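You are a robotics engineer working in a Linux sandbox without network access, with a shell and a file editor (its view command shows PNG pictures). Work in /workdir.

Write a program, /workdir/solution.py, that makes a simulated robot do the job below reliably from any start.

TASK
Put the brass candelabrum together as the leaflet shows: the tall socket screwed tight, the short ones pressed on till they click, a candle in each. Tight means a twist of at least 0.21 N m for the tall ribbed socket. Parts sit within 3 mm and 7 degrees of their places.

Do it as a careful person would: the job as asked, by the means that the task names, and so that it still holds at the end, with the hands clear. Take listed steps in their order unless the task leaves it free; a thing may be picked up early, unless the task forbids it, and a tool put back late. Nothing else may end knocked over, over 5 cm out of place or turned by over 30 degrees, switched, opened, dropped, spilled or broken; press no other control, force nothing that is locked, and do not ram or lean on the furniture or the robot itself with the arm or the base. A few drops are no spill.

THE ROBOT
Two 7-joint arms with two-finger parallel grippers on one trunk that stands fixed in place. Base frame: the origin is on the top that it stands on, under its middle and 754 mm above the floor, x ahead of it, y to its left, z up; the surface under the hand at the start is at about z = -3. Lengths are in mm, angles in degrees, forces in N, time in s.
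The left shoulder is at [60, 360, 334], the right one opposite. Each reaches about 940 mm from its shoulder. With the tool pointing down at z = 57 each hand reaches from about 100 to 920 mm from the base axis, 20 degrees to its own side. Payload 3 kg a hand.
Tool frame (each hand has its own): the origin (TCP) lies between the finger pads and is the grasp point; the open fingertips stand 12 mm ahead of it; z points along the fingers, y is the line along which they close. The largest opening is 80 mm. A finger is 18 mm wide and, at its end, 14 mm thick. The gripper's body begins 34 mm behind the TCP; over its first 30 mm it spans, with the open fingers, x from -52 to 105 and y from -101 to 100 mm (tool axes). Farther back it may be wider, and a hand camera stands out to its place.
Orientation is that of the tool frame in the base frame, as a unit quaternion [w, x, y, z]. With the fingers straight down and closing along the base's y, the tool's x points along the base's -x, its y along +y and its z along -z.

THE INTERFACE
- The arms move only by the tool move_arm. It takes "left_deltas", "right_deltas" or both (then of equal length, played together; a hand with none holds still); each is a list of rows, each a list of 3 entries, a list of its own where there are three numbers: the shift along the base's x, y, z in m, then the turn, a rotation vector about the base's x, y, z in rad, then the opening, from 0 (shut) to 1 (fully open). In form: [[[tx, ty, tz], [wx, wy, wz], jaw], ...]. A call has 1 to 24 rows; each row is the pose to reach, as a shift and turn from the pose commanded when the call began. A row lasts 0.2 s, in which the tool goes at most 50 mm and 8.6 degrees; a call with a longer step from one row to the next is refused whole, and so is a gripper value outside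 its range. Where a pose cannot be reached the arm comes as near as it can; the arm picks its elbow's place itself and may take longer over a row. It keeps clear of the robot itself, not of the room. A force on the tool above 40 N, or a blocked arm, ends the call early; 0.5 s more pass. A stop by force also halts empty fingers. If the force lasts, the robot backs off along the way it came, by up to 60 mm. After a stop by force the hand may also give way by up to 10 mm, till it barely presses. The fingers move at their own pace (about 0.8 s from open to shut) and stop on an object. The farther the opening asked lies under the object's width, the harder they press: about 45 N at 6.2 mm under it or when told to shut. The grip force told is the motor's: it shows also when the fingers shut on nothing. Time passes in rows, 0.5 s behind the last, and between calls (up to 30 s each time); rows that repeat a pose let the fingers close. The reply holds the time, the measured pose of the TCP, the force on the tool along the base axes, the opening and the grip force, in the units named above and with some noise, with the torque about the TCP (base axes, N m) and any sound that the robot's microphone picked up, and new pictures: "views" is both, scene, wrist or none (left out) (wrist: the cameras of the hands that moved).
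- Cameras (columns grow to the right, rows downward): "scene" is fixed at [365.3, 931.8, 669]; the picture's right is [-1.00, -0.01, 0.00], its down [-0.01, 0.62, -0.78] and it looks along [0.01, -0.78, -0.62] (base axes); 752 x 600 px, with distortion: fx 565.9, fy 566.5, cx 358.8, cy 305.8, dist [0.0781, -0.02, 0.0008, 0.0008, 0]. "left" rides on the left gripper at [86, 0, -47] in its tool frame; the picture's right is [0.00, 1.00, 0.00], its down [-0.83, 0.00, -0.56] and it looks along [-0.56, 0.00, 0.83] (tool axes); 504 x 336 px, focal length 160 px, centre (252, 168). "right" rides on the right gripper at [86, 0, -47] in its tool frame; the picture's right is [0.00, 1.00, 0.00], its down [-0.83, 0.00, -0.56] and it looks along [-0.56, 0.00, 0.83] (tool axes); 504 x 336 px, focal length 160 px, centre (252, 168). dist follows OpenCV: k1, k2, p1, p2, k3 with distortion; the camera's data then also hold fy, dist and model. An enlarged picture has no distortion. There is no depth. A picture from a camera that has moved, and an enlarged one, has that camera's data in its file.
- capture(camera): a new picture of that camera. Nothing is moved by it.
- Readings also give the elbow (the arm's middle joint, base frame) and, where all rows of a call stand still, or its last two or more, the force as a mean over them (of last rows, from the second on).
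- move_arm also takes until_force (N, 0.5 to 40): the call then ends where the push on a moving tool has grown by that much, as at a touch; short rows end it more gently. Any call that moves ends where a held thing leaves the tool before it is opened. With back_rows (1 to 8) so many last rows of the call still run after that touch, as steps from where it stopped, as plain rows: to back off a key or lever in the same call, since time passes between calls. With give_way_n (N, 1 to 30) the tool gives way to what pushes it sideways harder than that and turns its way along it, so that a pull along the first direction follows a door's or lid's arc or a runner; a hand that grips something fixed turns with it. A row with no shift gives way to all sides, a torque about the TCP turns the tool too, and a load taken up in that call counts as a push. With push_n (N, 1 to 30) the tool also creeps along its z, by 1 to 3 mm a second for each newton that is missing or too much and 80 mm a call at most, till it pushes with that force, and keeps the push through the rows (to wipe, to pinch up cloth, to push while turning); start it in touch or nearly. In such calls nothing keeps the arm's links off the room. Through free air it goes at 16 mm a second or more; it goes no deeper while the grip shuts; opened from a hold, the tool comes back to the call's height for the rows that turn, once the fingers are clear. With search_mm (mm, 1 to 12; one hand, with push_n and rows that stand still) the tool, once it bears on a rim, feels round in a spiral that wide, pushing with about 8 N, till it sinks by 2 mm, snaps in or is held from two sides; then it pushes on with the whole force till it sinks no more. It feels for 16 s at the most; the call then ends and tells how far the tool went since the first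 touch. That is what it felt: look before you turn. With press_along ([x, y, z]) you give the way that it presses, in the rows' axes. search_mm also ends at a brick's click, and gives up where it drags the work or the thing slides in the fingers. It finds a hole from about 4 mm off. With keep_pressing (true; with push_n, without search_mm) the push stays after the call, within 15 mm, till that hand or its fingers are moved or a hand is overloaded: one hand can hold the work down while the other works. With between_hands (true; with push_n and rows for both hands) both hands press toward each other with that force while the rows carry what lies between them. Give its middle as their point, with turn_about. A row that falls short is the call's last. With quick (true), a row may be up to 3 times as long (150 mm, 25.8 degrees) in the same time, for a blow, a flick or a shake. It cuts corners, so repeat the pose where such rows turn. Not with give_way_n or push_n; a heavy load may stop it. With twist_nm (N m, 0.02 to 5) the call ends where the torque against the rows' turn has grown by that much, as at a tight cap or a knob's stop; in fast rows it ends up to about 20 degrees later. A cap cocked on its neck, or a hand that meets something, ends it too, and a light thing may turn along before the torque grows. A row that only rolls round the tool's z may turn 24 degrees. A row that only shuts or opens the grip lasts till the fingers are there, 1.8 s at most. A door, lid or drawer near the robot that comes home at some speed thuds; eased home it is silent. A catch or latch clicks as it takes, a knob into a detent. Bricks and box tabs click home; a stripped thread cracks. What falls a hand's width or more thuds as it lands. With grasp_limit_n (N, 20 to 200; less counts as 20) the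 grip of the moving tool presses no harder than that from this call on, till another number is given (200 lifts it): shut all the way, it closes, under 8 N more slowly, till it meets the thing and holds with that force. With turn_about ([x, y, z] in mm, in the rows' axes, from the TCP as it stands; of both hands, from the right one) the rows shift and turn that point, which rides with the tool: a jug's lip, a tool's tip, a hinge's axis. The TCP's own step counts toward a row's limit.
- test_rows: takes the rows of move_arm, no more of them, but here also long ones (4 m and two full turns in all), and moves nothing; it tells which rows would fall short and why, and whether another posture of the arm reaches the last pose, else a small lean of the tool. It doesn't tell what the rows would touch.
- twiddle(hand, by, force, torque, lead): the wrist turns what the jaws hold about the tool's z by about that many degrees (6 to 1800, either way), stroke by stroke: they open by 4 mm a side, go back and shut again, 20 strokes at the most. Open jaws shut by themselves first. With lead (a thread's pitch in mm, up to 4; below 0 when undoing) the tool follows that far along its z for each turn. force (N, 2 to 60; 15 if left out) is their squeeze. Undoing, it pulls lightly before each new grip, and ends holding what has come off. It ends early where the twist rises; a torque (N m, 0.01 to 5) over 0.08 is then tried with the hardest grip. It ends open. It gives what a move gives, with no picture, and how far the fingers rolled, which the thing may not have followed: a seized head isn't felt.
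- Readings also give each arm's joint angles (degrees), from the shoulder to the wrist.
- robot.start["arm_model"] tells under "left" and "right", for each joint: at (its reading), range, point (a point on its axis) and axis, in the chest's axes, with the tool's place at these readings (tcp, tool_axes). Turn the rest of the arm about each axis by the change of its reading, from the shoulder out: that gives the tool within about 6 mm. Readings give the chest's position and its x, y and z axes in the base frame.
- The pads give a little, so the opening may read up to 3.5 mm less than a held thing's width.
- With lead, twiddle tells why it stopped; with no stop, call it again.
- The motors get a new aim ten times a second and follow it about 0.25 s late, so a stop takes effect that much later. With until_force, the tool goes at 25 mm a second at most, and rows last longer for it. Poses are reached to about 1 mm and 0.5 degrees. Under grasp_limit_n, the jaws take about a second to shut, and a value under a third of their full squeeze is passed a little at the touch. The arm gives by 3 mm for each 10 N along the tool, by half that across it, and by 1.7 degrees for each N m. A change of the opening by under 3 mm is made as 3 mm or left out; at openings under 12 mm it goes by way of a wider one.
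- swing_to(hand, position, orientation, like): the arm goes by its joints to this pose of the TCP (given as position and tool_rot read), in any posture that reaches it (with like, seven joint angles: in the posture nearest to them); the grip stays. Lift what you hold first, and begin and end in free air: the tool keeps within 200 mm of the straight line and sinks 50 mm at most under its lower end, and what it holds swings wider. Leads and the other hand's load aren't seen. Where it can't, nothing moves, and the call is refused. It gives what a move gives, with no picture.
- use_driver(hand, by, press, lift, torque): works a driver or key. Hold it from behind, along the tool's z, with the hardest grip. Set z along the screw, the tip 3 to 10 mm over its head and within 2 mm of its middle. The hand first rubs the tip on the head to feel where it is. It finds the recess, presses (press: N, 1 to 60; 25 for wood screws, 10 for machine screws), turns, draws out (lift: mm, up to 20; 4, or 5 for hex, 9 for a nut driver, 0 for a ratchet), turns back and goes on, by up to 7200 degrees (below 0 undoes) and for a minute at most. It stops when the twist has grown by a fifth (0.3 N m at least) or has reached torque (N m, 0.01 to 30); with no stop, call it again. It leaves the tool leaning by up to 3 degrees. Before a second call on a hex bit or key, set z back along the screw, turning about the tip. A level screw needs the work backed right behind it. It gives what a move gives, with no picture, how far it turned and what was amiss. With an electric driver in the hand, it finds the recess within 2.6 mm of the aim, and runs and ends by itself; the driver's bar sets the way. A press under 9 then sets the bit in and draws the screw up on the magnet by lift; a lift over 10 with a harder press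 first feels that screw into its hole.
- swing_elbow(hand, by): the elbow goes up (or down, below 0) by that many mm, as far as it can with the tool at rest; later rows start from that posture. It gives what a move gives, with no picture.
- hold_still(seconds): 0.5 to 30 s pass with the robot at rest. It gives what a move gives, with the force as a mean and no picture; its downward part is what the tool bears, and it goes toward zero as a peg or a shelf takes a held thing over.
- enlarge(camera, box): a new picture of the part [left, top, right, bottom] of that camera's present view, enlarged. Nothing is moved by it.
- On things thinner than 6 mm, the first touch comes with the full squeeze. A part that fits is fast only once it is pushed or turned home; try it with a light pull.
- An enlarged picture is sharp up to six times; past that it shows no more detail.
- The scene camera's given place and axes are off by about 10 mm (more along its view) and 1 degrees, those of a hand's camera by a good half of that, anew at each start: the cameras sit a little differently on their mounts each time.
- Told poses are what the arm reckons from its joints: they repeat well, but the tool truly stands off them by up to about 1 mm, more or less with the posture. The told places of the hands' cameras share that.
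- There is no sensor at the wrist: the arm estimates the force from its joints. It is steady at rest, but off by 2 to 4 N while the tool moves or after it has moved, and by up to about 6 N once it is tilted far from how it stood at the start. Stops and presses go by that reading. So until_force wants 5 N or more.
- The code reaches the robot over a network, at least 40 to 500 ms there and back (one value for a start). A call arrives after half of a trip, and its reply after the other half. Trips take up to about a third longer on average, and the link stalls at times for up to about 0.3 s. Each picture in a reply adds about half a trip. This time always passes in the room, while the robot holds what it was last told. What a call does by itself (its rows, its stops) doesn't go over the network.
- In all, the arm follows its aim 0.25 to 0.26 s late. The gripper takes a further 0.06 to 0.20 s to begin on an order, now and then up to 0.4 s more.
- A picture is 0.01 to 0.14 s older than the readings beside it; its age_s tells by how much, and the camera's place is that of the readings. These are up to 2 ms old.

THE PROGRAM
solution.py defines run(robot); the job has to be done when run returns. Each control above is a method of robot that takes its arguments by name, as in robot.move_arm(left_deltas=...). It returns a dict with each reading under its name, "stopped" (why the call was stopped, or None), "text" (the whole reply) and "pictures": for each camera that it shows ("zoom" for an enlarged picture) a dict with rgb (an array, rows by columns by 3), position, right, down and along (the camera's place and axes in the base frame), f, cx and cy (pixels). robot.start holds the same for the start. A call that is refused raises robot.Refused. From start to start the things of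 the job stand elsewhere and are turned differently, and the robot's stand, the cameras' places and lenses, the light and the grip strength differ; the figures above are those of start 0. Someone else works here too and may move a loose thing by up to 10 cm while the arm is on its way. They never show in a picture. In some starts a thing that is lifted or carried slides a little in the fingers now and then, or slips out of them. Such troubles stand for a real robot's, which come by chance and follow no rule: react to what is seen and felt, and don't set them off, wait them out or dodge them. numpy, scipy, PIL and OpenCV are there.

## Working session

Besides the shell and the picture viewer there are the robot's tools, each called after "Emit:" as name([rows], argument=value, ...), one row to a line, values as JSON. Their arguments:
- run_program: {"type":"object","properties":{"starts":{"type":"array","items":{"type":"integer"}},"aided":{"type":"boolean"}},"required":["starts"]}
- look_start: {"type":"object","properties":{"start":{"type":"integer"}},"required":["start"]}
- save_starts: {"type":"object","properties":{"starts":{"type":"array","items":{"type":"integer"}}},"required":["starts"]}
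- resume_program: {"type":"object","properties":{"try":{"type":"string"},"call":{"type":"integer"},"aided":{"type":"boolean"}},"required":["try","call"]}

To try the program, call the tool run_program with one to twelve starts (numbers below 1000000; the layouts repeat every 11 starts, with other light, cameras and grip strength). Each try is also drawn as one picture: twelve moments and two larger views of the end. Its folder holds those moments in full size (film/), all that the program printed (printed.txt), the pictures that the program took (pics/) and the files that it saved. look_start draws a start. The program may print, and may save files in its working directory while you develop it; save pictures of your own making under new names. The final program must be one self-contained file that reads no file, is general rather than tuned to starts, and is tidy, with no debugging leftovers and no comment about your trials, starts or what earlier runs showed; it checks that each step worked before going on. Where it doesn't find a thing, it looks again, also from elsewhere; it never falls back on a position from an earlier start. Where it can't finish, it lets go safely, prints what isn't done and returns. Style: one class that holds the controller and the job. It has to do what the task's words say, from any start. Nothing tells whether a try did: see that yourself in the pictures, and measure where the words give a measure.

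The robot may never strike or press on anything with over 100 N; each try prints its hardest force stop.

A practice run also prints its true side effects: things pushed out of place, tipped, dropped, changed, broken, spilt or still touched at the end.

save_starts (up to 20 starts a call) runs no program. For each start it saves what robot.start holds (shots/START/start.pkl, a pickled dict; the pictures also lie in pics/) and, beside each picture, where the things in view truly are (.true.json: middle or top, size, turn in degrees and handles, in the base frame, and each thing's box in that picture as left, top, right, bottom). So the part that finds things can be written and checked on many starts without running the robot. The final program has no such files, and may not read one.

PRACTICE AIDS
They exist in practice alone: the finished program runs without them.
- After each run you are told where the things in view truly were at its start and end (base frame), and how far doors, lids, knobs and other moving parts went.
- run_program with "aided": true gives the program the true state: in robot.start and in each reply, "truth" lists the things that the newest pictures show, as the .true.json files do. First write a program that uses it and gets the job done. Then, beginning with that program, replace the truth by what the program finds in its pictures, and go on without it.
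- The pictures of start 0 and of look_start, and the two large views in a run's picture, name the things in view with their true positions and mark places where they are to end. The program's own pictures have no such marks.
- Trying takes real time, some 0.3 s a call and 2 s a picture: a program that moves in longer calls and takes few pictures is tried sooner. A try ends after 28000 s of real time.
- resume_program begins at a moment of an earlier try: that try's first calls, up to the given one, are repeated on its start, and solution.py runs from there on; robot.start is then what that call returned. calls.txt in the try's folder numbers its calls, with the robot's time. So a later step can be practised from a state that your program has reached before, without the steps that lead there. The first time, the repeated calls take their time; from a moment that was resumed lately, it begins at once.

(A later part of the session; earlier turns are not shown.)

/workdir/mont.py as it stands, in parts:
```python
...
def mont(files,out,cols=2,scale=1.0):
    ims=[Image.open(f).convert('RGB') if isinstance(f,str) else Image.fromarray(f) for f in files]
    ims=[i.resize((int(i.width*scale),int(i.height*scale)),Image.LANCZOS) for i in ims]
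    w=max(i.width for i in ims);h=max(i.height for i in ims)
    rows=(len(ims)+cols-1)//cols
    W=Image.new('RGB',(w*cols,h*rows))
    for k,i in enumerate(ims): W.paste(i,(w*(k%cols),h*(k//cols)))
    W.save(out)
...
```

Emit:
run_program(starts=[0,1,4], aided=true)

```text
start 0: the program ran to its end; ended at 55 s after 63 calls; force stops 0; side effects: none; picture: runs/004_start0/film.png
truly, at the start (base frame, mm): candelabrum foot middle [377.0, 104.0, 84.0], turned -19.0 degrees; tall column middle [331.0, 477.0, 42.0], turned -99.0 degrees; brass ball middle [259.0, 553.0, 12.0], turned -135.0 degrees; curved arm middle [449.0, 358.0, 21.0], turned -99.0 degrees; curved arm middle [388.0, 367.0, 21.0], turned -99.0 degrees; drip pan middle [232.0, 289.0, 11.0], turned 140.0 degrees; short candle middle [381.0, -103.0, 57.0], turned -100.0 degrees; drip pan middle [323.0, 403.0, 11.0], turned -89.0 degrees; short candle middle [372.0, -155.0, 57.0], turned -100.0 degrees; drip pan middle [250.0, 378.0, 11.0], turned -99.0 degrees; short candle middle [363.0, -206.0, 57.0], turned -100.0 degrees; drip pan middle [306.0, 250.0, 11.0], turned -82.0 degrees; short candle middle [354.0, -257.0, 57.0], turned -100.0 degrees; drip pan middle [147.0, -272.0, 11.0], turned -179.0 degrees; short candle middle [345.0, -308.0, 57.0], turned -100.0 degrees; tall ribbed socket middle [316.0, -152.0, 23.0], turned -151.0 degrees
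truly, at the end (base frame, mm): candelabrum foot middle [377.0, 104.0, 84.0], turned -19.0 degrees; tall column middle [331.0, 477.0, 42.0], turned -99.0 degrees; brass ball middle [259.0, 553.0, 12.0], turned -135.0 degrees; curved arm middle [449.0, 358.0, 21.0], turned -99.0 degrees; curved arm middle [388.0, 367.0, 21.0], turned -99.0 degrees; drip pan middle [232.0, 289.0, 11.0], turned 140.0 degrees; drip pan middle [323.0, 403.0, 11.0], turned -89.0 degrees; drip pan middle [250.0, 378.0, 11.0], turned -99.0 degrees; short candle middle [363.0, -206.0, 57.0], turned -100.0 degrees; drip pan middle [306.0, 250.0, 11.0], turned -82.0 degrees; short candle middle [354.0, -257.0, 57.0], turned -100.0 degrees; drip pan middle [147.0, -272.0, 11.0], turned -179.0 degrees; short candle middle [345.0, -308.0, 57.0], turned -100.0 degrees; short socket middle [278.0, -226.0, 22.0], turned 88.0 degrees; short socket middle [296.0, -298.0, 22.0], turned 166.0 degrees; short socket middle [212.0, -189.0, 22.0], turned 167.0 degrees
1799012865.9230819 1799012916.5729249

start 1: the program ran to its end; ended at 52 s after 63 calls; force stops 0; side effects: none; picture: runs/004_start1/film.png
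truly, at the start (base frame, mm): candelabrum foot middle [217.0, 102.0, 83.0], turned -35.0 degrees; tall column middle [321.0, 506.0, 40.0], turned -99.0 degrees; brass ball middle [221.0, 529.0, 20.0], turned -105.0 degrees; curved arm middle [439.0, 387.0, 20.0], turned -99.0 degrees; curved arm middle [378.0, 396.0, 20.0], turned -99.0 degrees; drip pan middle [315.0, 432.0, 10.0], turned -99.0 degrees; short candle middle [371.0, -75.0, 55.0], turned -98.0 degrees; drip pan middle [303.0, 358.0, 10.0], turned -99.0 degrees; short candle middle [364.0, -126.0, 55.0], turned -98.0 degrees; drip pan middle [199.0, 437.0, 8.0], turned -33.0 degrees; short candle middle [357.0, -178.0, 55.0], turned -98.0 degrees; drip pan middle [202.0, 342.0, 10.0], turned 159.0 degrees; short candle middle [350.0, -229.0, 55.0], turned -98.0 degrees; drip pan middle [175.0, -181.0, 10.0], turned -61.0 degrees; short candle middle [343.0, -281.0, 55.0], turned -98.0 degrees; tall ribbed socket middle [424.0, -234.0, 11.0], turned -1.0 degrees
truly, at the end (base frame, mm): candelabrum foot middle [217.0, 102.0, 83.0], turned -35.0 degrees; tall column middle [321.0, 506.0, 40.0], turned -99.0 degrees; brass ball middle [221.0, 529.0, 20.0], turned -105.0 degrees; curved arm middle [439.0, 387.0, 20.0], turned -99.0 degrees; curved arm middle [378.0, 396.0, 20.0], turned -99.0 degrees; drip pan middle [315.0, 432.0, 10.0], turned -99.0 degrees; short candle middle [371.0, -75.0, 55.0], turned -98.0 degrees; drip pan middle [303.0, 358.0, 10.0], turned -99.0 degrees; short candle middle [364.0, -126.0, 55.0], turned -98.0 degrees; drip pan middle [199.0, 437.0, 8.0], turned -33.0 degrees; short candle middle [357.0, -178.0, 55.0], turned -98.0 degrees; drip pan middle [202.0, 342.0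, 10.0], turned 159.0 degrees; short candle middle [350.0, -229.0, 55.0], turned -98.0 degrees; drip pan middle [175.0, -181.0, 10.0], turned -61.0 degrees; short candle middle [343.0, -281.0, 55.0], turned -98.0 degrees; tall ribbed socket middle [424.0, -234.0, 11.0], turned -1.0 degrees
1799012865.9999013 1799012913.6802418

start 4: the program ran to its end; ended at 56 s after 63 calls; force stops 0; side effects: none; picture: runs/004_start4/film.png
truly, at the start (base frame, mm): candelabrum foot middle [239.0, 5.0, 81.0], turned -3.0 degrees; tall column middle [217.0, 455.0, 28.0], turned 132.0 degrees; brass ball middle [206.0, 398.0, 18.0], turned -90.0 degrees; curved arm middle [412.0, 299.0, 18.0], turned -90.0 degrees; curved arm middle [350.0, 299.0, 18.0], turned -90.0 degrees; drip pan middle [281.0, 323.0, 8.0], turned -90.0 degrees; short candle middle [433.0, -164.0, 53.0], turned -90.0 degrees; drip pan middle [280.0, 207.0, 8.0], turned 74.0 degrees; short candle middle [433.0, -216.0, 53.0], turned -90.0 degrees; drip pan middle [163.0, 330.0, 5.0], turned 140.0 degrees; short candle middle [433.0, -268.0, 53.0], turned -90.0 degrees; drip pan middle [209.0, 226.0, 8.0], turned 60.0 degrees; short candle middle [433.0, -320.0, 53.0], turned -90.0 degrees; drip pan middle [128.0, -272.0, -2.0], turned -15.0 degrees; short candle middle [433.0, -372.0, 53.0], turned -90.0 degrees; tall ribbed socket middle [372.0, -146.0, 20.0], turned 145.0 degrees
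truly, at the end (base frame, mm): candelabrum foot middle [239.0, 5.0, 81.0], turned -3.0 degrees; tall column middle [217.0, 455.0, 28.0], turned 132.0 degrees; brass ball middle [206.0, 398.0, 18.0], turned -90.0 degrees; curved arm middle [412.0, 299.0, 18.0], turned -90.0 degrees; curved arm middle [350.0, 299.0, 18.0], turned -90.0 degrees; drip pan middle [281.0, 323.0, 8.0], turned -90.0 degrees; short candle middle [433.0, -164.0, 53.0], turned -90.0 degrees; drip pan middle [280.0, 207.0, 8.0], turned 74.0 degrees; short candle middle [433.0, -216.0, 53.0], turned -90.0 degrees; drip pan middle [163.0, 330.0, 5.0], turned 140.0 degrees; short candle middle [433.0, -268.0, 53.0], turned -90.0 degrees; drip pan middle [209.0, 226.0, 8.0], turned 60.0 degrees; short candle middle [433.0, -320.0, 53.0], turned -90.0 degrees; drip pan middle [128.0, -272.0, -2.0], turned -15.0 degrees; short candle middle [433.0, -372.0, 53.0], turned -90.0 degrees; tall ribbed socket middle [372.0, -146.0, 20.0], turned 145.0 degrees
1799012865.2570655 1799012912.0825388
```

Emit:
run_program(starts=[2,3,5,6,7,8,9,10], aided=true)

```text
start 2: the program ran to its end; ended at 54 s after 63 calls; force stops 0; side effects: none; picture: runs/005_start2/film.png
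truly, at the start (base frame, mm): candelabrum foot middle [234.0, 93.0, 83.0], turned 156.0 degrees; tall column middle [319.0, 476.0, 41.0], turned -95.0 degrees; brass ball middle [226.0, 554.0, 13.0], turned 176.0 degrees; curved arm middle [445.0, 365.0, 20.0], turned -95.0 degrees; curved arm middle [384.0, 370.0, 20.0], turned -95.0 degrees; drip pan middle [213.0, 322.0, 10.0], turned -122.0 degrees; short candle middle [401.0, -99.0, 56.0], turned -95.0 degrees; drip pan middle [312.0, 326.0, 10.0], turned -95.0 degrees; short candle middle [397.0, -151.0, 56.0], turned -95.0 degrees; drip pan middle [240.0, 463.0, 10.0], turned 169.0 degrees; short candle middle [392.0, -202.0, 56.0], turned -95.0 degrees; drip pan middle [286.0, 237.0, 8.0], turned -147.0 degrees; short candle middle [388.0, -254.0, 56.0], turned -95.0 degrees; drip pan middle [201.0, -150.0, 10.0], turned 73.0 degrees; short candle middle [383.0, -306.0, 56.0], turned -95.0 degrees; tall ribbed socket middle [337.0, -113.0, 22.0], turned -173.0 degrees
truly, at the end (base frame, mm): candelabrum foot middle [234.0, 93.0, 83.0], turned 156.0 degrees; tall column middle [319.0, 476.0, 41.0], turned -95.0 degrees; brass ball middle [226.0, 554.0, 13.0], turned 176.0 degrees; curved arm middle [445.0, 365.0, 20.0], turned -95.0 degrees; curved arm middle [384.0, 370.0, 20.0], turned -95.0 degrees; drip pan middle [213.0, 322.0, 10.0], turned -122.0 degrees; short candle middle [401.0, -99.0, 56.0], turned -95.0 degrees; drip pan middle [312.0, 326.0, 10.0], turned -95.0 degrees; short candle middle [397.0, -151.0, 56.0], turned -95.0 degrees; drip pan middle [240.0, 463.0, 10.0], turned 169.0 degrees; short candle middle [392.0, -202.0, 56.0], turned -95.0 degrees; drip pan middle [286.0,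 237.0, 8.0], turned -147.0 degrees; short candle middle [388.0, -254.0, 56.0], turned -95.0 degrees; drip pan middle [201.0, -150.0, 10.0], turned 73.0 degrees; short candle middle [383.0, -306.0, 56.0], turned -95.0 degrees; tall ribbed socket middle [337.0, -113.0, 22.0], turned -173.0 degrees
1799012945.1757245 1799012996.888507

start 3: the program ran to its end; ended at 63 s after 63 calls; force stops 0; side effects: none; picture: runs/005_start3/film.png
truly, at the start (base frame, mm): candelabrum foot middle [296.0, 114.0, 80.0], turned -159.0 degrees; tall column middle [262.0, 520.0, 37.0], turned 156.0 degrees; brass ball middle [151.0, 545.0, 7.0], turned -168.0 degrees; curved arm middle [419.0, 389.0, 17.0], turned -91.0 degrees; curved arm middle [357.0, 390.0, 17.0], turned -91.0 degrees; drip pan middle [290.0, 416.0, 7.0], turned -91.0 degrees; short candle middle [409.0, -76.0, 52.0], turned -91.0 degrees; drip pan middle [289.0, 341.0, 7.0], turned -91.0 degrees; short candle middle [409.0, -128.0, 52.0], turned -91.0 degrees; drip pan middle [208.0, 406.0, 7.0], turned -90.0 degrees; short candle middle [408.0, -180.0, 52.0], turned -91.0 degrees; drip pan middle [270.0, 259.0, 7.0], turned -5.0 degrees; short candle middle [407.0, -232.0, 52.0], turned -91.0 degrees; drip pan middle [185.0, -103.0, 7.0], turned 39.0 degrees; short candle middle [407.0, -284.0, 52.0], turned -91.0 degrees; tall ribbed socket middle [345.0, -65.0, 19.0], turned 104.0 degrees
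truly, at the end (base frame, mm): candelabrum foot middle [296.0, 114.0, 80.0], turned -159.0 degrees; tall column middle [262.0, 520.0, 37.0], turned 156.0 degrees; brass ball middle [151.0, 545.0, 7.0], turned -168.0 degrees; curved arm middle [419.0, 389.0, 17.0], turned -91.0 degrees; curved arm middle [357.0, 390.0, 17.0], turned -91.0 degrees; drip pan middle [290.0, 416.0, 7.0], turned -91.0 degrees; short candle middle [409.0, -76.0, 52.0], turned -91.0 degrees; drip pan middle [289.0, 341.0, 7.0], turned -91.0 degrees; short candle middle [409.0, -128.0, 52.0], turned -91.0 degrees; drip pan middle [208.0, 406.0, 7.0], turned -90.0 degrees; short candle middle [408.0, -180.0, 52.0], turned -91.0 degrees; drip pan middle [270.0, 259.0, 7.0], turned -5.0 degrees; short candle middle [407.0, -232.0, 52.0], turned -91.0 degrees; drip pan middle [185.0, -103.0, 7.0], turned 39.0 degrees; short candle middle [407.0, -284.0, 52.0], turned -91.0 degrees; tall ribbed socket middle [345.0, -65.0, 19.0], turned 104.0 degrees
1799012960.3935666 1799013019.5136983

start 5: the program ran to its end; ended at 64 s after 63 calls; force stops 0; side effects: none; picture: runs/005_start5/film.png
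truly, at the start (base frame, mm): candelabrum foot middle [365.0, 78.0, 85.0], turned 157.0 degrees; tall column middle [241.0, 575.0, 32.0], turned 125.0 degrees; brass ball middle [328.0, 565.0, 15.0], turned -15.0 degrees; curved arm middle [477.0, 358.0, 22.0], turned -102.0 degrees; curved arm middle [398.0, 304.0, 22.0], turned 80.0 degrees; drip pan middle [428.0, 506.0, 12.0], turned -110.0 degrees; short candle middle [374.0, -86.0, 57.0], turned -102.0 degrees; drip pan middle [339.0, 337.0, 12.0], turned -102.0 degrees; short candle middle [363.0, -137.0, 57.0], turned -102.0 degrees; drip pan middle [269.0, 440.0, 12.0], turned 44.0 degrees; short candle middle [352.0, -188.0, 57.0], turned -102.0 degrees; drip pan middle [263.0, 359.0, 12.0], turned 39.0 degrees; short candle middle [342.0, -239.0, 57.0], turned -102.0 degrees; drip pan middle [95.0, -85.0, 2.0], turned 19.0 degrees; short candle middle [331.0, -289.0, 57.0], turned -102.0 degrees; tall ribbed socket middle [248.0, -84.0, 24.0], turned 166.0 degrees
truly, at the end (base frame, mm): candelabrum foot middle [365.0, 78.0, 85.0], turned 157.0 degrees; tall column middle [241.0, 575.0, 32.0], turned 125.0 degrees; brass ball middle [328.0, 565.0, 15.0], turned -15.0 degrees; curved arm middle [477.0, 358.0, 22.0], turned -102.0 degrees; curved arm middle [398.0, 304.0, 22.0], turned 80.0 degrees; drip pan middle [428.0, 506.0, 12.0], turned -110.0 degrees; short candle middle [374.0, -86.0, 57.0], turned -102.0 degrees; drip pan middle [339.0, 337.0, 12.0], turned -102.0 degrees; short candle middle [363.0, -137.0, 57.0], turned -102.0 degrees; drip pan middle [269.0, 440.0, 12.0], turned 44.0 degrees; short candle middle [352.0, -188.0, 57.0], turned -102.0 degrees; drip pan middle [263.0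, 359.0, 12.0], turned 39.0 degrees; short candle middle [342.0, -239.0, 57.0], turned -102.0 degrees; drip pan middle [95.0, -85.0, 2.0], turned 19.0 degrees; short candle middle [331.0, -289.0, 57.0], turned -102.0 degrees; tall ribbed socket middle [248.0, -84.0, 24.0], turned 166.0 degrees
1799012946.267815 1799013010.8795114

start 6: the program ran to its end; ended at 56 s after 63 calls; force stops 0; side effects: none; picture: runs/005_start6/film.png
truly, at the start (base frame, mm): candelabrum foot middle [230.0, 119.0, 83.0], turned -118.0 degrees; brass ball middle [261.0, 482.0, 20.0], turned -38.0 degrees; curved arm middle [397.0, 392.0, 20.0], turned -89.0 degrees; curved arm middle [335.0, 391.0, 20.0], turned -89.0 degrees; drip pan middle [267.0, 415.0, 10.0], turned -89.0 degrees; short candle middle [397.0, -74.0, 55.0], turned -89.0 degrees; drip pan middle [267.0, 340.0, 10.0], turned -89.0 degrees; short candle middle [398.0, -126.0, 55.0], turned -89.0 degrees; drip pan middle [197.0, 379.0, 10.0], turned -89.0 degrees; short candle middle [399.0, -178.0, 55.0], turned -89.0 degrees; drip pan middle [174.0, 292.0, 10.0], turned -154.0 degrees; short candle middle [399.0, -230.0, 55.0], turned -89.0 degrees; drip pan middle [207.0, -91.0, 10.0], turned -89.0 degrees; short candle middle [400.0, -282.0, 55.0], turned -89.0 degrees; tall ribbed socket middle [268.0, -110.0, 22.0], turned 121.0 degrees; short socket middle [330.0, -142.0, 20.0], turned -125.0 degrees
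truly, at the end (base frame, mm): candelabrum foot middle [230.0, 119.0, 83.0], turned -118.0 degrees; brass ball middle [261.0, 482.0, 20.0], turned -38.0 degrees; curved arm middle [397.0, 392.0, 20.0], turned -89.0 degrees; curved arm middle [335.0, 391.0, 20.0], turned -89.0 degrees; drip pan middle [267.0, 415.0, 10.0], turned -89.0 degrees; short candle middle [397.0, -74.0, 55.0], turned -89.0 degrees; drip pan middle [267.0, 340.0, 10.0], turned -89.0 degrees; short candle middle [398.0, -126.0, 55.0], turned -89.0 degrees; drip pan middle [197.0, 379.0, 10.0], turned -89.0 degrees; short candle middle [399.0, -178.0, 55.0], turned -89.0 degrees; drip pan middle [174.0, 292.0, 10.0], turned -154.0 degrees; short candle middle [399.0, -230.0, 55.0], turned -89.0 degrees; drip pan middle [207.0, -91.0, 10.0], turned -89.0 degrees; short candle middle [400.0, -282.0, 55.0], turned -89.0 degrees; tall ribbed socket middle [268.0, -110.0, 22.0], turned 121.0 degrees; short socket middle [330.0, -142.0, 20.0], turned -125.0 degrees
1799012958.2364597 1799013011.8412428

start 7: the program ran to its end; ended at 69 s after 63 calls; force stops 0; side effects: none; picture: runs/005_start7/film.png
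truly, at the start (base frame, mm): candelabrum foot middle [250.0, 138.0, 81.0], turned 114.0 degrees; tall column middle [206.0, 523.0, 39.0], turned -27.0 degrees; curved arm middle [380.0, 407.0, 18.0], turned -91.0 degrees; curved arm middle [314.0, 365.0, 18.0], turned -97.0 degrees; drip pan middle [250.0, 433.0, 8.0], turned -91.0 degrees; short candle middle [371.0, -59.0, 54.0], turned -91.0 degrees; drip pan middle [224.0, 364.0, 8.0], turned 86.0 degrees; short candle middle [370.0, -111.0, 54.0], turned -91.0 degrees; short candle middle [370.0, -163.0, 54.0], turned -91.0 degrees; drip pan middle [169.0, 296.0, 8.0], turned 149.0 degrees; short candle middle [369.0, -215.0, 54.0], turned -91.0 degrees; drip pan middle [129.0, -135.0, 6.0], turned -19.0 degrees; short candle middle [369.0, -267.0, 54.0], turned -91.0 degrees; tall ribbed socket middle [317.0, -82.0, 20.0], turned -106.0 degrees; short socket middle [275.0, -153.0, 24.0], turned -91.0 degrees; short socket middle [312.0, -231.0, 19.0], turned 99.0 degrees
truly, at the end (base frame, mm): candelabrum foot middle [250.0, 138.0, 81.0], turned 114.0 degrees; tall column middle [206.0, 523.0, 39.0], turned -27.0 degrees; curved arm middle [380.0, 407.0, 18.0], turned -91.0 degrees; curved arm middle [314.0, 365.0, 18.0], turned -97.0 degrees; drip pan middle [250.0, 433.0, 8.0], turned -91.0 degrees; short candle middle [371.0, -59.0, 54.0], turned -91.0 degrees; drip pan middle [224.0, 364.0, 8.0], turned 86.0 degrees; short candle middle [370.0, -111.0, 54.0], turned -91.0 degrees; short candle middle [370.0, -163.0, 54.0], turned -91.0 degrees; drip pan middle [169.0, 296.0, 8.0], turned 149.0 degrees; short candle middle [369.0, -215.0, 54.0], turned -91.0 degrees; drip pan middle [129.0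, -135.0, 6.0], turned -19.0 degrees; short candle middle [369.0, -267.0, 54.0], turned -91.0 degrees; tall ribbed socket middle [317.0, -82.0, 20.0], turned -106.0 degrees; short socket middle [275.0, -153.0, 24.0], turned -91.0 degrees; short socket middle [312.0, -231.0, 19.0], turned 99.0 degrees
1799012945.2067473 1799013007.469217

start 8: the program ran to its end; ended at 59 s after 63 calls; force stops 0; side effects: none; picture: runs/005_start8/film.png
truly, at the start (base frame, mm): candelabrum foot middle [263.0, 109.0, 86.0], turned -109.0 degrees; tall column middle [262.0, 530.0, 44.0], turned 55.0 degrees; brass ball middle [202.0, 529.0, 24.0], turned -2.0 degrees; curved arm middle [422.0, 411.0, 24.0], turned -96.0 degrees; curved arm middle [360.0, 417.0, 24.0], turned -96.0 degrees; drip pan middle [295.0, 449.0, 13.0], turned -96.0 degrees; short candle middle [371.0, -52.0, 59.0], turned -96.0 degrees; drip pan middle [288.0, 374.0, 13.0], turned -96.0 degrees; short candle middle [366.0, -104.0, 59.0], turned -96.0 degrees; drip pan middle [189.0, 433.0, 13.0], turned -10.0 degrees; short candle middle [360.0, -156.0, 59.0], turned -96.0 degrees; drip pan middle [226.0, 291.0, 12.0], turned -50.0 degrees; short candle middle [355.0, -207.0, 59.0], turned -96.0 degrees; short candle middle [350.0, -259.0, 59.0], turned -96.0 degrees; tall ribbed socket middle [253.0, -68.0, 25.0], turned 89.0 degrees; short socket middle [310.0, -72.0, 24.0], turned -148.0 degrees
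truly, at the end (base frame, mm): candelabrum foot middle [263.0, 109.0, 86.0], turned -109.0 degrees; tall column middle [262.0, 530.0, 44.0], turned 55.0 degrees; brass ball middle [202.0, 529.0, 24.0], turned -2.0 degrees; curved arm middle [422.0, 411.0, 24.0], turned -96.0 degrees; curved arm middle [360.0, 417.0, 24.0], turned -96.0 degrees; drip pan middle [295.0, 449.0, 13.0], turned -96.0 degrees; short candle middle [371.0, -52.0, 59.0], turned -96.0 degrees; drip pan middle [288.0, 374.0, 13.0], turned -96.0 degrees; short candle middle [366.0, -104.0, 59.0], turned -96.0 degrees; drip pan middle [189.0, 433.0, 13.0], turned -10.0 degrees; short candle middle [360.0, -156.0, 59.0], turned -96.0 degrees; drip pan middle [226.0, 291.0, 12.0], turned -50.0 degrees; short candle middle [355.0, -207.0, 59.0], turned -96.0 degrees; short candle middle [350.0, -259.0, 59.0], turned -96.0 degrees; tall ribbed socket middle [253.0, -68.0, 25.0], turned 89.0 degrees; short socket middle [310.0, -72.0, 24.0], turned -148.0 degrees
1799012960.2743852 1799013021.540945

start 9: the program ran to its end; ended at 76 s after 63 calls; force stops 0; side effects: none; picture: runs/005_start9/film.png
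truly, at the start (base frame, mm): candelabrum foot middle [379.0, 152.0, 85.0], turned 178.0 degrees; tall column middle [311.0, 516.0, 42.0], turned -103.0 degrees; brass ball middle [188.0, 529.0, 16.0], turned 119.0 degrees; curved arm middle [435.0, 418.0, 22.0], turned -95.0 degrees; curved arm middle [373.0, 424.0, 22.0], turned -95.0 degrees; drip pan middle [314.0, 444.0, 12.0], turned -160.0 degrees; short candle middle [386.0, -46.0, 57.0], turned -95.0 degrees; drip pan middle [315.0, 371.0, 12.0], turned 78.0 degrees; short candle middle [381.0, -98.0, 57.0], turned -95.0 degrees; drip pan middle [219.0, 443.0, 12.0], turned 26.0 degrees; short candle middle [377.0, -149.0, 57.0], turned -95.0 degrees; drip pan middle [236.0, 333.0, 12.0], turned 142.0 degrees; short candle middle [372.0, -201.0, 57.0], turned -95.0 degrees; drip pan middle [254.0, -139.0, 12.0], turned -123.0 degrees; short candle middle [367.0, -253.0, 57.0], turned -95.0 degrees; tall ribbed socket middle [266.0, -9.0, 24.0], turned -154.0 degrees
truly, at the end (base frame, mm): candelabrum foot middle [379.0, 152.0, 85.0], turned 178.0 degrees; tall column middle [311.0, 516.0, 42.0], turned -103.0 degrees; brass ball middle [188.0, 529.0, 16.0], turned 119.0 degrees; curved arm middle [435.0, 418.0, 22.0], turned -95.0 degrees; curved arm middle [373.0, 424.0, 22.0], turned -95.0 degrees; drip pan middle [314.0, 444.0, 12.0], turned -160.0 degrees; short candle middle [386.0, -46.0, 57.0], turned -95.0 degrees; drip pan middle [315.0, 371.0, 12.0], turned 78.0 degrees; short candle middle [381.0, -98.0, 57.0], turned -95.0 degrees; drip pan middle [219.0, 443.0, 12.0], turned 26.0 degrees; short candle middle [377.0, -149.0, 57.0], turned -95.0 degrees; drip pan middle [236.0, 333.0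, 12.0], turned 142.0 degrees; short candle middle [372.0, -201.0, 57.0], turned -95.0 degrees; drip pan middle [254.0, -139.0, 12.0], turned -123.0 degrees; short candle middle [367.0, -253.0, 57.0], turned -95.0 degrees; tall ribbed socket middle [266.0, -9.0, 24.0], turned -154.0 degrees
1799012959.3008518 1799013032.1897695

start 10: the program ran to its end; ended at 56 s after 63 calls; force stops 0; side effects: none; picture: runs/005_start10/film.png
truly, at the start (base frame, mm): candelabrum foot middle [261.0, 119.0, 86.0], turned 51.0 degrees; tall column middle [250.0, 626.0, 15.0], turned -28.0 degrees; brass ball middle [265.0, 515.0, 23.0], turned -104.0 degrees; curved arm middle [440.0, 369.0, 23.0], turned -104.0 degrees; curved arm middle [380.0, 384.0, 23.0], turned -104.0 degrees; drip pan middle [320.0, 424.0, 13.0], turned -104.0 degrees; short candle middle [323.0, -82.0, 58.0], turned -104.0 degrees; drip pan middle [308.0, 338.0, 13.0], turned -171.0 degrees; short candle middle [310.0, -133.0, 58.0], turned -104.0 degrees; drip pan middle [243.0, 451.0, 13.0], turned 39.0 degrees; short candle middle [298.0, -183.0, 58.0], turned -104.0 degrees; drip pan middle [193.0, 362.0, 13.0], turned 15.0 degrees; short candle middle [285.0, -234.0, 58.0], turned -104.0 degrees; drip pan middle [97.0, -66.0, 13.0], turned -85.0 degrees; short candle middle [273.0, -284.0, 58.0], turned -104.0 degrees; tall ribbed socket middle [272.0, -86.0, 25.0], turned -85.0 degrees
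truly, at the end (base frame, mm): candelabrum foot middle [261.0, 119.0, 86.0], turned 51.0 degrees; tall column middle [250.0, 626.0, 15.0], turned -28.0 degrees; brass ball middle [265.0, 515.0, 23.0], turned -104.0 degrees; curved arm middle [440.0, 369.0, 23.0], turned -104.0 degrees; curved arm middle [380.0, 384.0, 23.0], turned -104.0 degrees; drip pan middle [320.0, 424.0, 13.0], turned -104.0 degrees; short candle middle [323.0, -82.0, 58.0], turned -104.0 degrees; drip pan middle [308.0, 338.0, 13.0], turned -171.0 degrees; short candle middle [310.0, -133.0, 58.0], turned -104.0 degrees; drip pan middle [243.0, 451.0, 13.0], turned 39.0 degrees; short candle middle [298.0, -183.0, 58.0], turned -104.0 degrees; drip pan middle [193.0, 362.0, 13.0], turned 15.0 degrees; short candle middle [285.0, -234.0, 58.0], turned -104.0 degrees; drip pan middle [97.0, -66.0, 13.0], turned -85.0 degrees; short candle middle [273.0, -284.0, 58.0], turned -104.0 degrees; tall ribbed socket middle [272.0, -86.0, 25.0], turned -85.0 degrees
1799012946.3793416 1799013004.8490174
```

```bash
cd /workdir; cat runs/00[45]*/printed.txt | grep -v ^179; python3 -c "
import pickle,mont
d=pickle.load(open('runs/004_start4/data.pkl','rb'))
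for t in d['pics'][1]['tiles']: print(t['position'],t['along'],t['f'],t['cx'],t['cy'])
print([ (p['q']) for p in d['pics'][1:]])
mont.mont([p['rgb'] for p in d['pics'][1:9]],'v/a.png',2,0.5)
"
```

```text
[316.6 612.9 383.6] [ 0.0719 -0.3702 -0.9262] 480.9 756.0 504.0
[316.6 612.9 383.6] [ 0.072  -0.3703 -0.9261] 480.9 252.0 504.0
[316.6 612.9 383.6] [ 0.072  -0.3702 -0.9261] 480.9 -252.0 504.0
[316.6 612.9 383.6] [ 0.072  -0.3702 -0.9262] 480.9 756.0 168.0
[316.6 612.9 383.6] [ 0.072  -0.3702 -0.9262] 480.9 252.0 168.0
[316.6 612.9 383.6] [ 0.072  -0.3702 -0.9262] 480.9 -252.0 168.0
[[4.3, -49.4, -29.5, 158.6, -36.5, 69.6, -81.9], [49.9, -42.7, -33.2, 151.8, -23.5, 67.8, -136.2], [21.6, -10.0, -14.9, 129.3, -3.8, 94.3, -1.3], [26.5, -32.3, 5.2, 150.2, 21.8, 68.2, 66.5], [-3.8, -46.5, -22.4, 159.2, -30.8, 66.1, -87.0], [39.9, -39.3, -24.4, 152.5, -17.0, 65.1, -142.2], [11.8, -9.6, -5.5, 129.1, -2.8, 94.2, -3.0], [17.9, -33.0, 12.8, 149.8, 25.7, 70.0, 62.5]]
```

View /workdir/v/a.png

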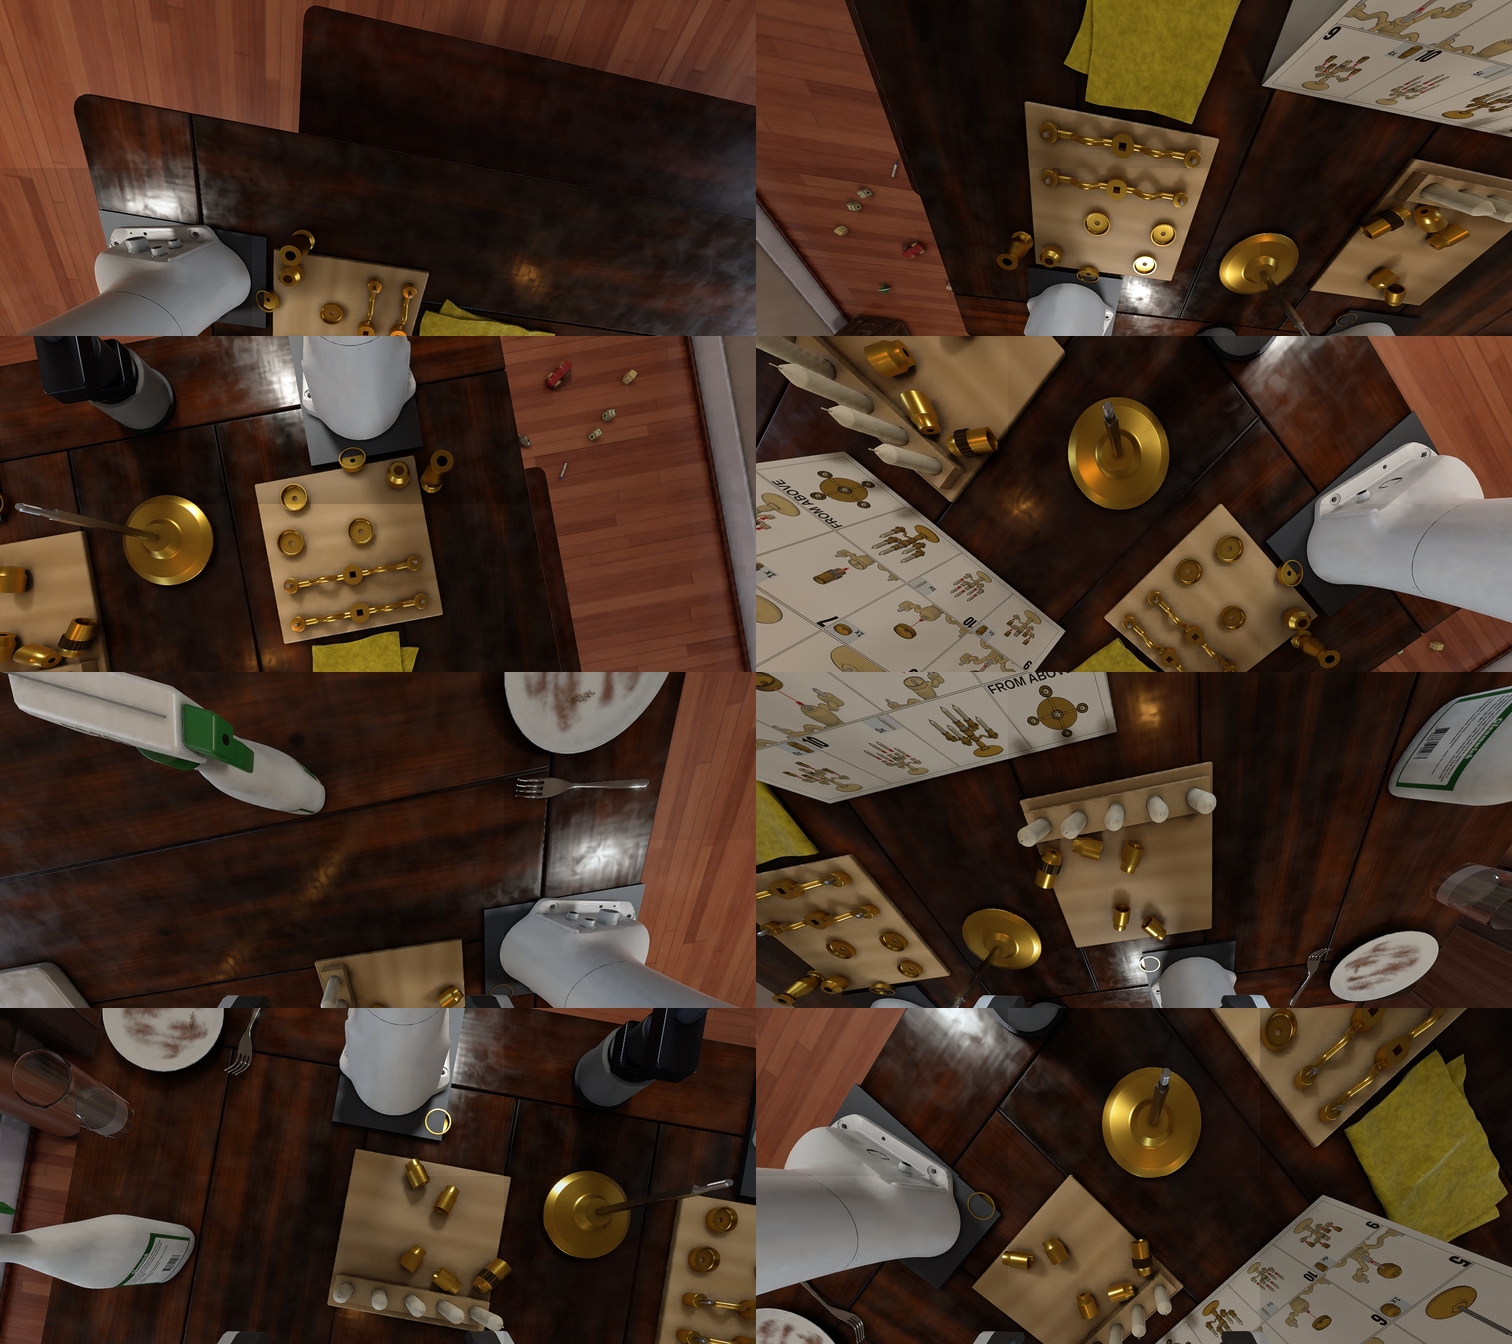

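```bash
cd /workdir; cat > dev/data.py <<'E'
import pickle,numpy as np
def load(s): return pickle.load(open(f'/workdir/runs/00{4 if s in(0,1,4) else 5}_start{s}/data.pkl','rb'))
def truth(d):
    T={}
    for t in d['start']['truth']+[t for p in d['pics'] for t in p['truth'] or []]: T[(t['name'],tuple(t['centre']))]=t
    out=[]
    for t in T.values():
        if not any(o['name']==t['name'] and np.linalg.norm(np.subtract(o['centre'],t['centre']))<5 for o in out): out.append(t)
    return out
E
cat > dev/cal.py <<'E'
import sys; sys.path.insert(0,'/workdir/dev')
from data import *; from x import *
import cv2,time
from scipy.optimize import least_squares
def axes(p): return np.array([p['right'],p['down'],p['along']]).T
def ortho(p,x0=-50,x1=620,y0=-520,y1=700,z=0):
    A=axes(p); K=np.array([[p['f'],0,p['cx']-.5],[0,p['f'],p['cy']-.5],[0,0,1]])
    H=K@A.T@np.column_stack([[1,0,0],[0,1,0],np.array([x0,y0,z])-p['position']])
    g=np.log(cv2.GaussianBlur(p['rgb'].astype(np.float32).mean(2),(0,0),.7)+12)
    sz=(x1-x0,y1-y0)
    o=cv2.warpPerspective(g,H,sz,flags=cv2.INTER_LINEAR|cv2.WARP_INVERSE_MAP,borderMode=cv2.BORDER_REPLICATE)
    m=cv2.warpPerspective(np.ones(g.shape,np.uint8),H,sz,flags=cv2.INTER_NEAREST|cv2.WARP_INVERSE_MAP)
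    o=o-cv2.GaussianBlur(o,(0,0),8); o=o/np.sqrt(cv2.GaussianBlur(o*o,(0,0),10)+.03**2)
    return np.clip(128+45*o,0,255).astype(np.uint8),cv2.erode(m,np.ones((25,25),np.uint8)),H
def matches(P):
    O=[ortho(p) for p in P]; out=[]
    for i in range(len(P)):
        for j in range(i):
            m=O[i][1]&O[j][1]
            a=cv2.goodFeaturesToTrack(O[i][0],400,.02,14,mask=m,blockSize=11)
            if a is None: continue
            b,st,_=cv2.calcOpticalFlowPyrLK(O[i][0],O[j][0],a,None,winSize=(31,31),maxLevel=2)
            for u,v,s in zip(a[:,0],b[:,0],st[:,0]):
                if not s: continue
                c=cv2.matchTemplate(cv2.getRectSubPix(O[i][0],(31,31),tuple(map(float,u))),cv2.getRectSubPix(O[j][0],(31,31),tuple(map(float,v))),cv2.TM_CCOEFF_NORMED)[0,0]
                if c>.75:
                    r=[]
                    for k,w in((i,u),(j,v)):
                        h=O[k][2]@[w[0],w[1],1]; h=h/h[2]; r+=[(h[0]+.5-P[k]['cx'])/P[k]['f'],(h[1]+.5-P[k]['cy'])/P[k]['f'],1]
                    out.append([i,j]+r)
    return np.array(out),O
def calib(P,M,free=False):
    A=np.array([axes(p) for p in P]); C=np.array([p['position'] for p in P]); I=M[:,0].astype(int); J=M[:,1].astype(int)
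    n=len(P)
    def res(x,full=False):
        R=A@Rot.from_rotvec(x[3:6]/300).as_matrix(); c=C+A@x[:3]
        if free: c=c+x[7:].reshape(n,6)[:,:3]; R=Rot.from_rotvec(x[7:].reshape(n,6)[:,3:]/500).as_matrix()@R
        def hit(k,r):
            d=np.einsum('nij,nj->ni',R[k],r); return c[k,:2]+d[:,:2]*((x[6]-c[k,2])/d[:,2])[:,None]
        e=hit(I,M[:,2:5])-hit(J,M[:,5:8])
        return e if full else np.r_[e.ravel(),x[7:]*.6]
    x=np.zeros(7+(6*n if free else 0))
    for sc in(5,1.5,.5): x=least_squares(res,x,loss='cauchy',f_scale=sc).x
    e=np.linalg.norm(res(x,True),axis=1)
    return x,e
if __name__=='__main__':
  np.set_printoptions(precision=2,suppress=True,linewidth=200)
  for s in range(11):
    d=load(s)
    if 0: print(s,[(t['centre'],t['yaw'],t['tilt']) for t in truth(d) if t['name']=='short socket'])
    for h in('left','right'):
        P=[p for p in d['pics'] if p['hand']==h]; t=time.time()
        M,O=matches(P); x,e=calib(P,M); t=time.time()-t; x2,e2=calib(P,M,True)
        print(s,h[0],x,len(e),(e<1.5).sum(),'%.2f'%np.median(e[e<1.5]),'|',x2[:7],'%.2f'%np.median(e2[e2<1.5]),truth(d)[0]['foot_top_z'][0],'%.1fs'%t)
        if s==0:
            for p in P[:2]: print('  mount',p['pose'][1].T@(p['position']-p['pose'][0]),(p['pose'][1].T@axes(p)).ravel().round(4).tolist())
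E
python3 dev/cal.py; python3 -c "
import sys; sys.path.insert(0,'dev')
from data import *
for s in range(11):
    T=truth(load(s)); print(s,len(T),' '.join('(%d,%d,%d|%d,%d)'%(*t['centre'],t['yaw'],t['tilt']) for t in T if t['name']=='short socket'), [(t['name'],t['centre'],t['tilt']) for t in T if s==7 and t['name'] in('brass ball','drip pan')] )
print({t['name'] for t in T})
"
```

```text
0 l [-2.76 -3.14 -4.43 -0.33  1.25  3.61 -3.31] 1269 1025 0.49 | [ -7.95 -53.23 364.94   0.21   4.79  -3.69  40.94] 0.00 -3.0 0.7s
  mount [ 86.31  -0.17 -46.59] [-0.0007, -0.8266, -0.5628, 1.0, -0.0013, 0.001, -0.0015, -0.5627, 0.8266]
  mount [ 86.    -0.23 -46.59] [0.0009, -0.8274, -0.5617, 1.0, 0.001, -0.0001, 0.0007, -0.5616, 0.8274]
0 r [-11.69   0.24   8.83   1.37  -0.93  -1.5   -2.43] 486 377 0.55 | [ 35.36 -27.23 279.35  -2.56 -61.45 122.85 127.8 ] 0.00 -3.0 0.6s
  mount [ 85.21   1.28 -47.59] [-0.0025, -0.8267, -0.5625, 1.0, -0.0024, -0.0009, -0.0007, -0.5626, 0.8268]
  mount [ 85.36   0.91 -47.57] [-0.0011, -0.8271, -0.5621, 1.0, -0.0006, -0.0011, 0.0007, -0.5621, 0.8271]
1 l [-4.33 -2.54 -1.88  1.19 -4.05  1.4  -3.32] 137 51 0.66 | [-35.93 -23.71 274.23 -15.88  27.14 -31.73 132.36] 0.00 -5.0 0.7s
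1 r [-1.57 -1.2   7.57  0.93  0.7  -1.62 -4.04] 557 372 0.57 | [ 35.12 -26.89 278.68  -0.88 -34.73  70.52 127.87] 0.00 -5.0 0.6s
2 l [-3.91  1.12  0.48  0.21  0.32 -1.91 -4.16] 655 417 0.57 | [ -8.31 -49.74 357.45   0.53   6.79 -15.89  49.2 ] 0.00 -4.0 0.7s
2 r [-0.02 -1.41  1.94  0.28  2.91 -4.15 -3.69] 1174 979 0.44 | [  8.39 -51.15 357.53   0.7   -2.88  14.97  49.99] 0.00 -4.0 0.6s
3 l [ 2.4  -1.77  7.98 -0.77 -2.4   3.55 -7.37] 1097 815 0.39 | [ -8.7  -52.76 363.68   0.85   3.27  -9.36  42.92] 0.00 -8.0 0.7s
3 r [-1.64 -5.27  2.97  2.08  1.52  1.01 -7.45] 540 398 0.52 | [ 34.87 -25.68 277.32  -0.93 -18.36  45.98 129.33] 0.00 -8.0 0.6s
4 l [-2.93  1.77  4.85  0.35  1.05  0.49 -6.78] 1062 776 0.57 | [ -9.08 -51.32 360.08   0.88   5.44  -8.37  46.14] 0.00 -7.0 0.6s
4 r [ 3.09  4.81 -2.11  3.84  1.11  0.11 -6.94] 923 555 0.53 | [  7.14 -53.24 364.56   4.26  -2.37  12.01  42.35] 0.00 -7.0 0.6s
5 l [-12.95   3.54 -13.3    1.26   3.79   1.9   -2.73] 1098 832 0.46 | [ -7.09 -49.38 359.9    1.35   7.65  -7.06  47.27] 0.00 -3.0 0.6s
5 r [ 4.57 -3.63  2.45 -0.4   2.07  2.66 -2.09] 216 85 0.66 | [ 34.97 -24.53 273.45  -2.18 -69.95 135.32 133.61] 0.00 -3.0 0.6s
6 l [-0.24 -1.92 -5.19 -0.45 -4.34 -1.28 -1.05] 298 56 1.03 | [-36.   -24.35 275.84  -3.7   29.12 -54.77 130.45] 0.00 -5.0 0.7s
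6 r [-4.75  1.7  -2.24  0.03  1.53  1.76 -4.57] 1225 1043 0.58 | [  8.38 -52.36 363.22   0.08  -1.54  10.78  43.84] 0.00 -5.0 0.6s
7 l [ 2.82 -0.85  5.83 -0.92 -0.86  2.45 -5.98] 998 398 0.85 | [ -7.93 -51.56 362.56   0.6    1.43  -0.28  43.92] 0.00 -6.0 0.7s
7 r [ 3.89 -6.42 10.58  0.68  1.26 -0.27 -6.74] 1175 1055 0.39 | [ 34.98 -26.3  277.22   0.36  -9.43  23.56 129.13] 0.00 -6.0 0.6s
8 l [-1.67 -0.69  0.56  2.93  0.77 -0.38  0.05] 1025 789 0.52 | [ -7.86 -50.35 358.86   3.8    4.75  -9.26  47.83] 0.00 -1.0 0.7s
8 r [-1.62 -0.45  0.94  0.62 -1.    2.13 -1.17] 1370 1222 0.35 | [ 36.1  -26.12 278.19   0.65  -9.14  19.9  128.  ] 0.00 -1.0 0.6s
9 l [-0.26 -2.03  5.55 -2.01 -0.75  0.66 -2.98] 1063 787 0.50 | [ -8.22 -51.56 362.67  -1.02   5.82 -13.19  43.59] 0.00 -3.0 0.6s
9 r [-4.12 -3.19 -8.78 -0.41 -3.01  1.15 -1.71] 475 315 0.66 | [ 34.67 -26.66 279.56  -0.24 -65.5  137.09 127.39] 0.00 -3.0 0.6s
10 l [ 6.97  0.77  5.64  4.49 -1.   -2.07 -1.79] 1127 855 0.46 | [ -8.45 -52.68 366.07   5.18   7.76 -19.54  40.47] 0.00 -2.0 0.6s
10 r [-2.14  1.99  3.74 -2.92 -1.23 -1.02 -1.49] 651 489 0.47 | [ 34.93 -26.4  279.53  -4.85 -19.98  33.35 127.59] 0.00 -2.0 0.6s
0 19 (278,-226,22|88,90) (296,-298,22|166,90) (212,-189,22|167,90) []
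1 16  []
2 16  []
3 16  []
4 16  []
5 16  []
6 17 (330,-142,20|-125,90) []
7 18 (275,-153,24|-91,0) (312,-231,19|99,90) [('drip pan', [250.0, 433.0, 8.0], 0), ('drip pan', [224.0, 364.0, 8.0], 0), ('drip pan', [169.0, 296.0, 8.0], 0), ('drip pan', [129.0, -135.0, 6.0], 23), ('brass ball', [124.0, 507.0, 11.0], 11), ('drip pan', [158.0, 426.0, 8.0], 0)]
8 17 (310,-72,24|-148,90) []
9 16  []
10 17 (173,-250,23|7,90) []
{'tall column', 'tall ribbed socket', 'drip pan', 'short candle', 'curved arm', 'short socket', 'candelabrum foot', 'brass ball'}
```

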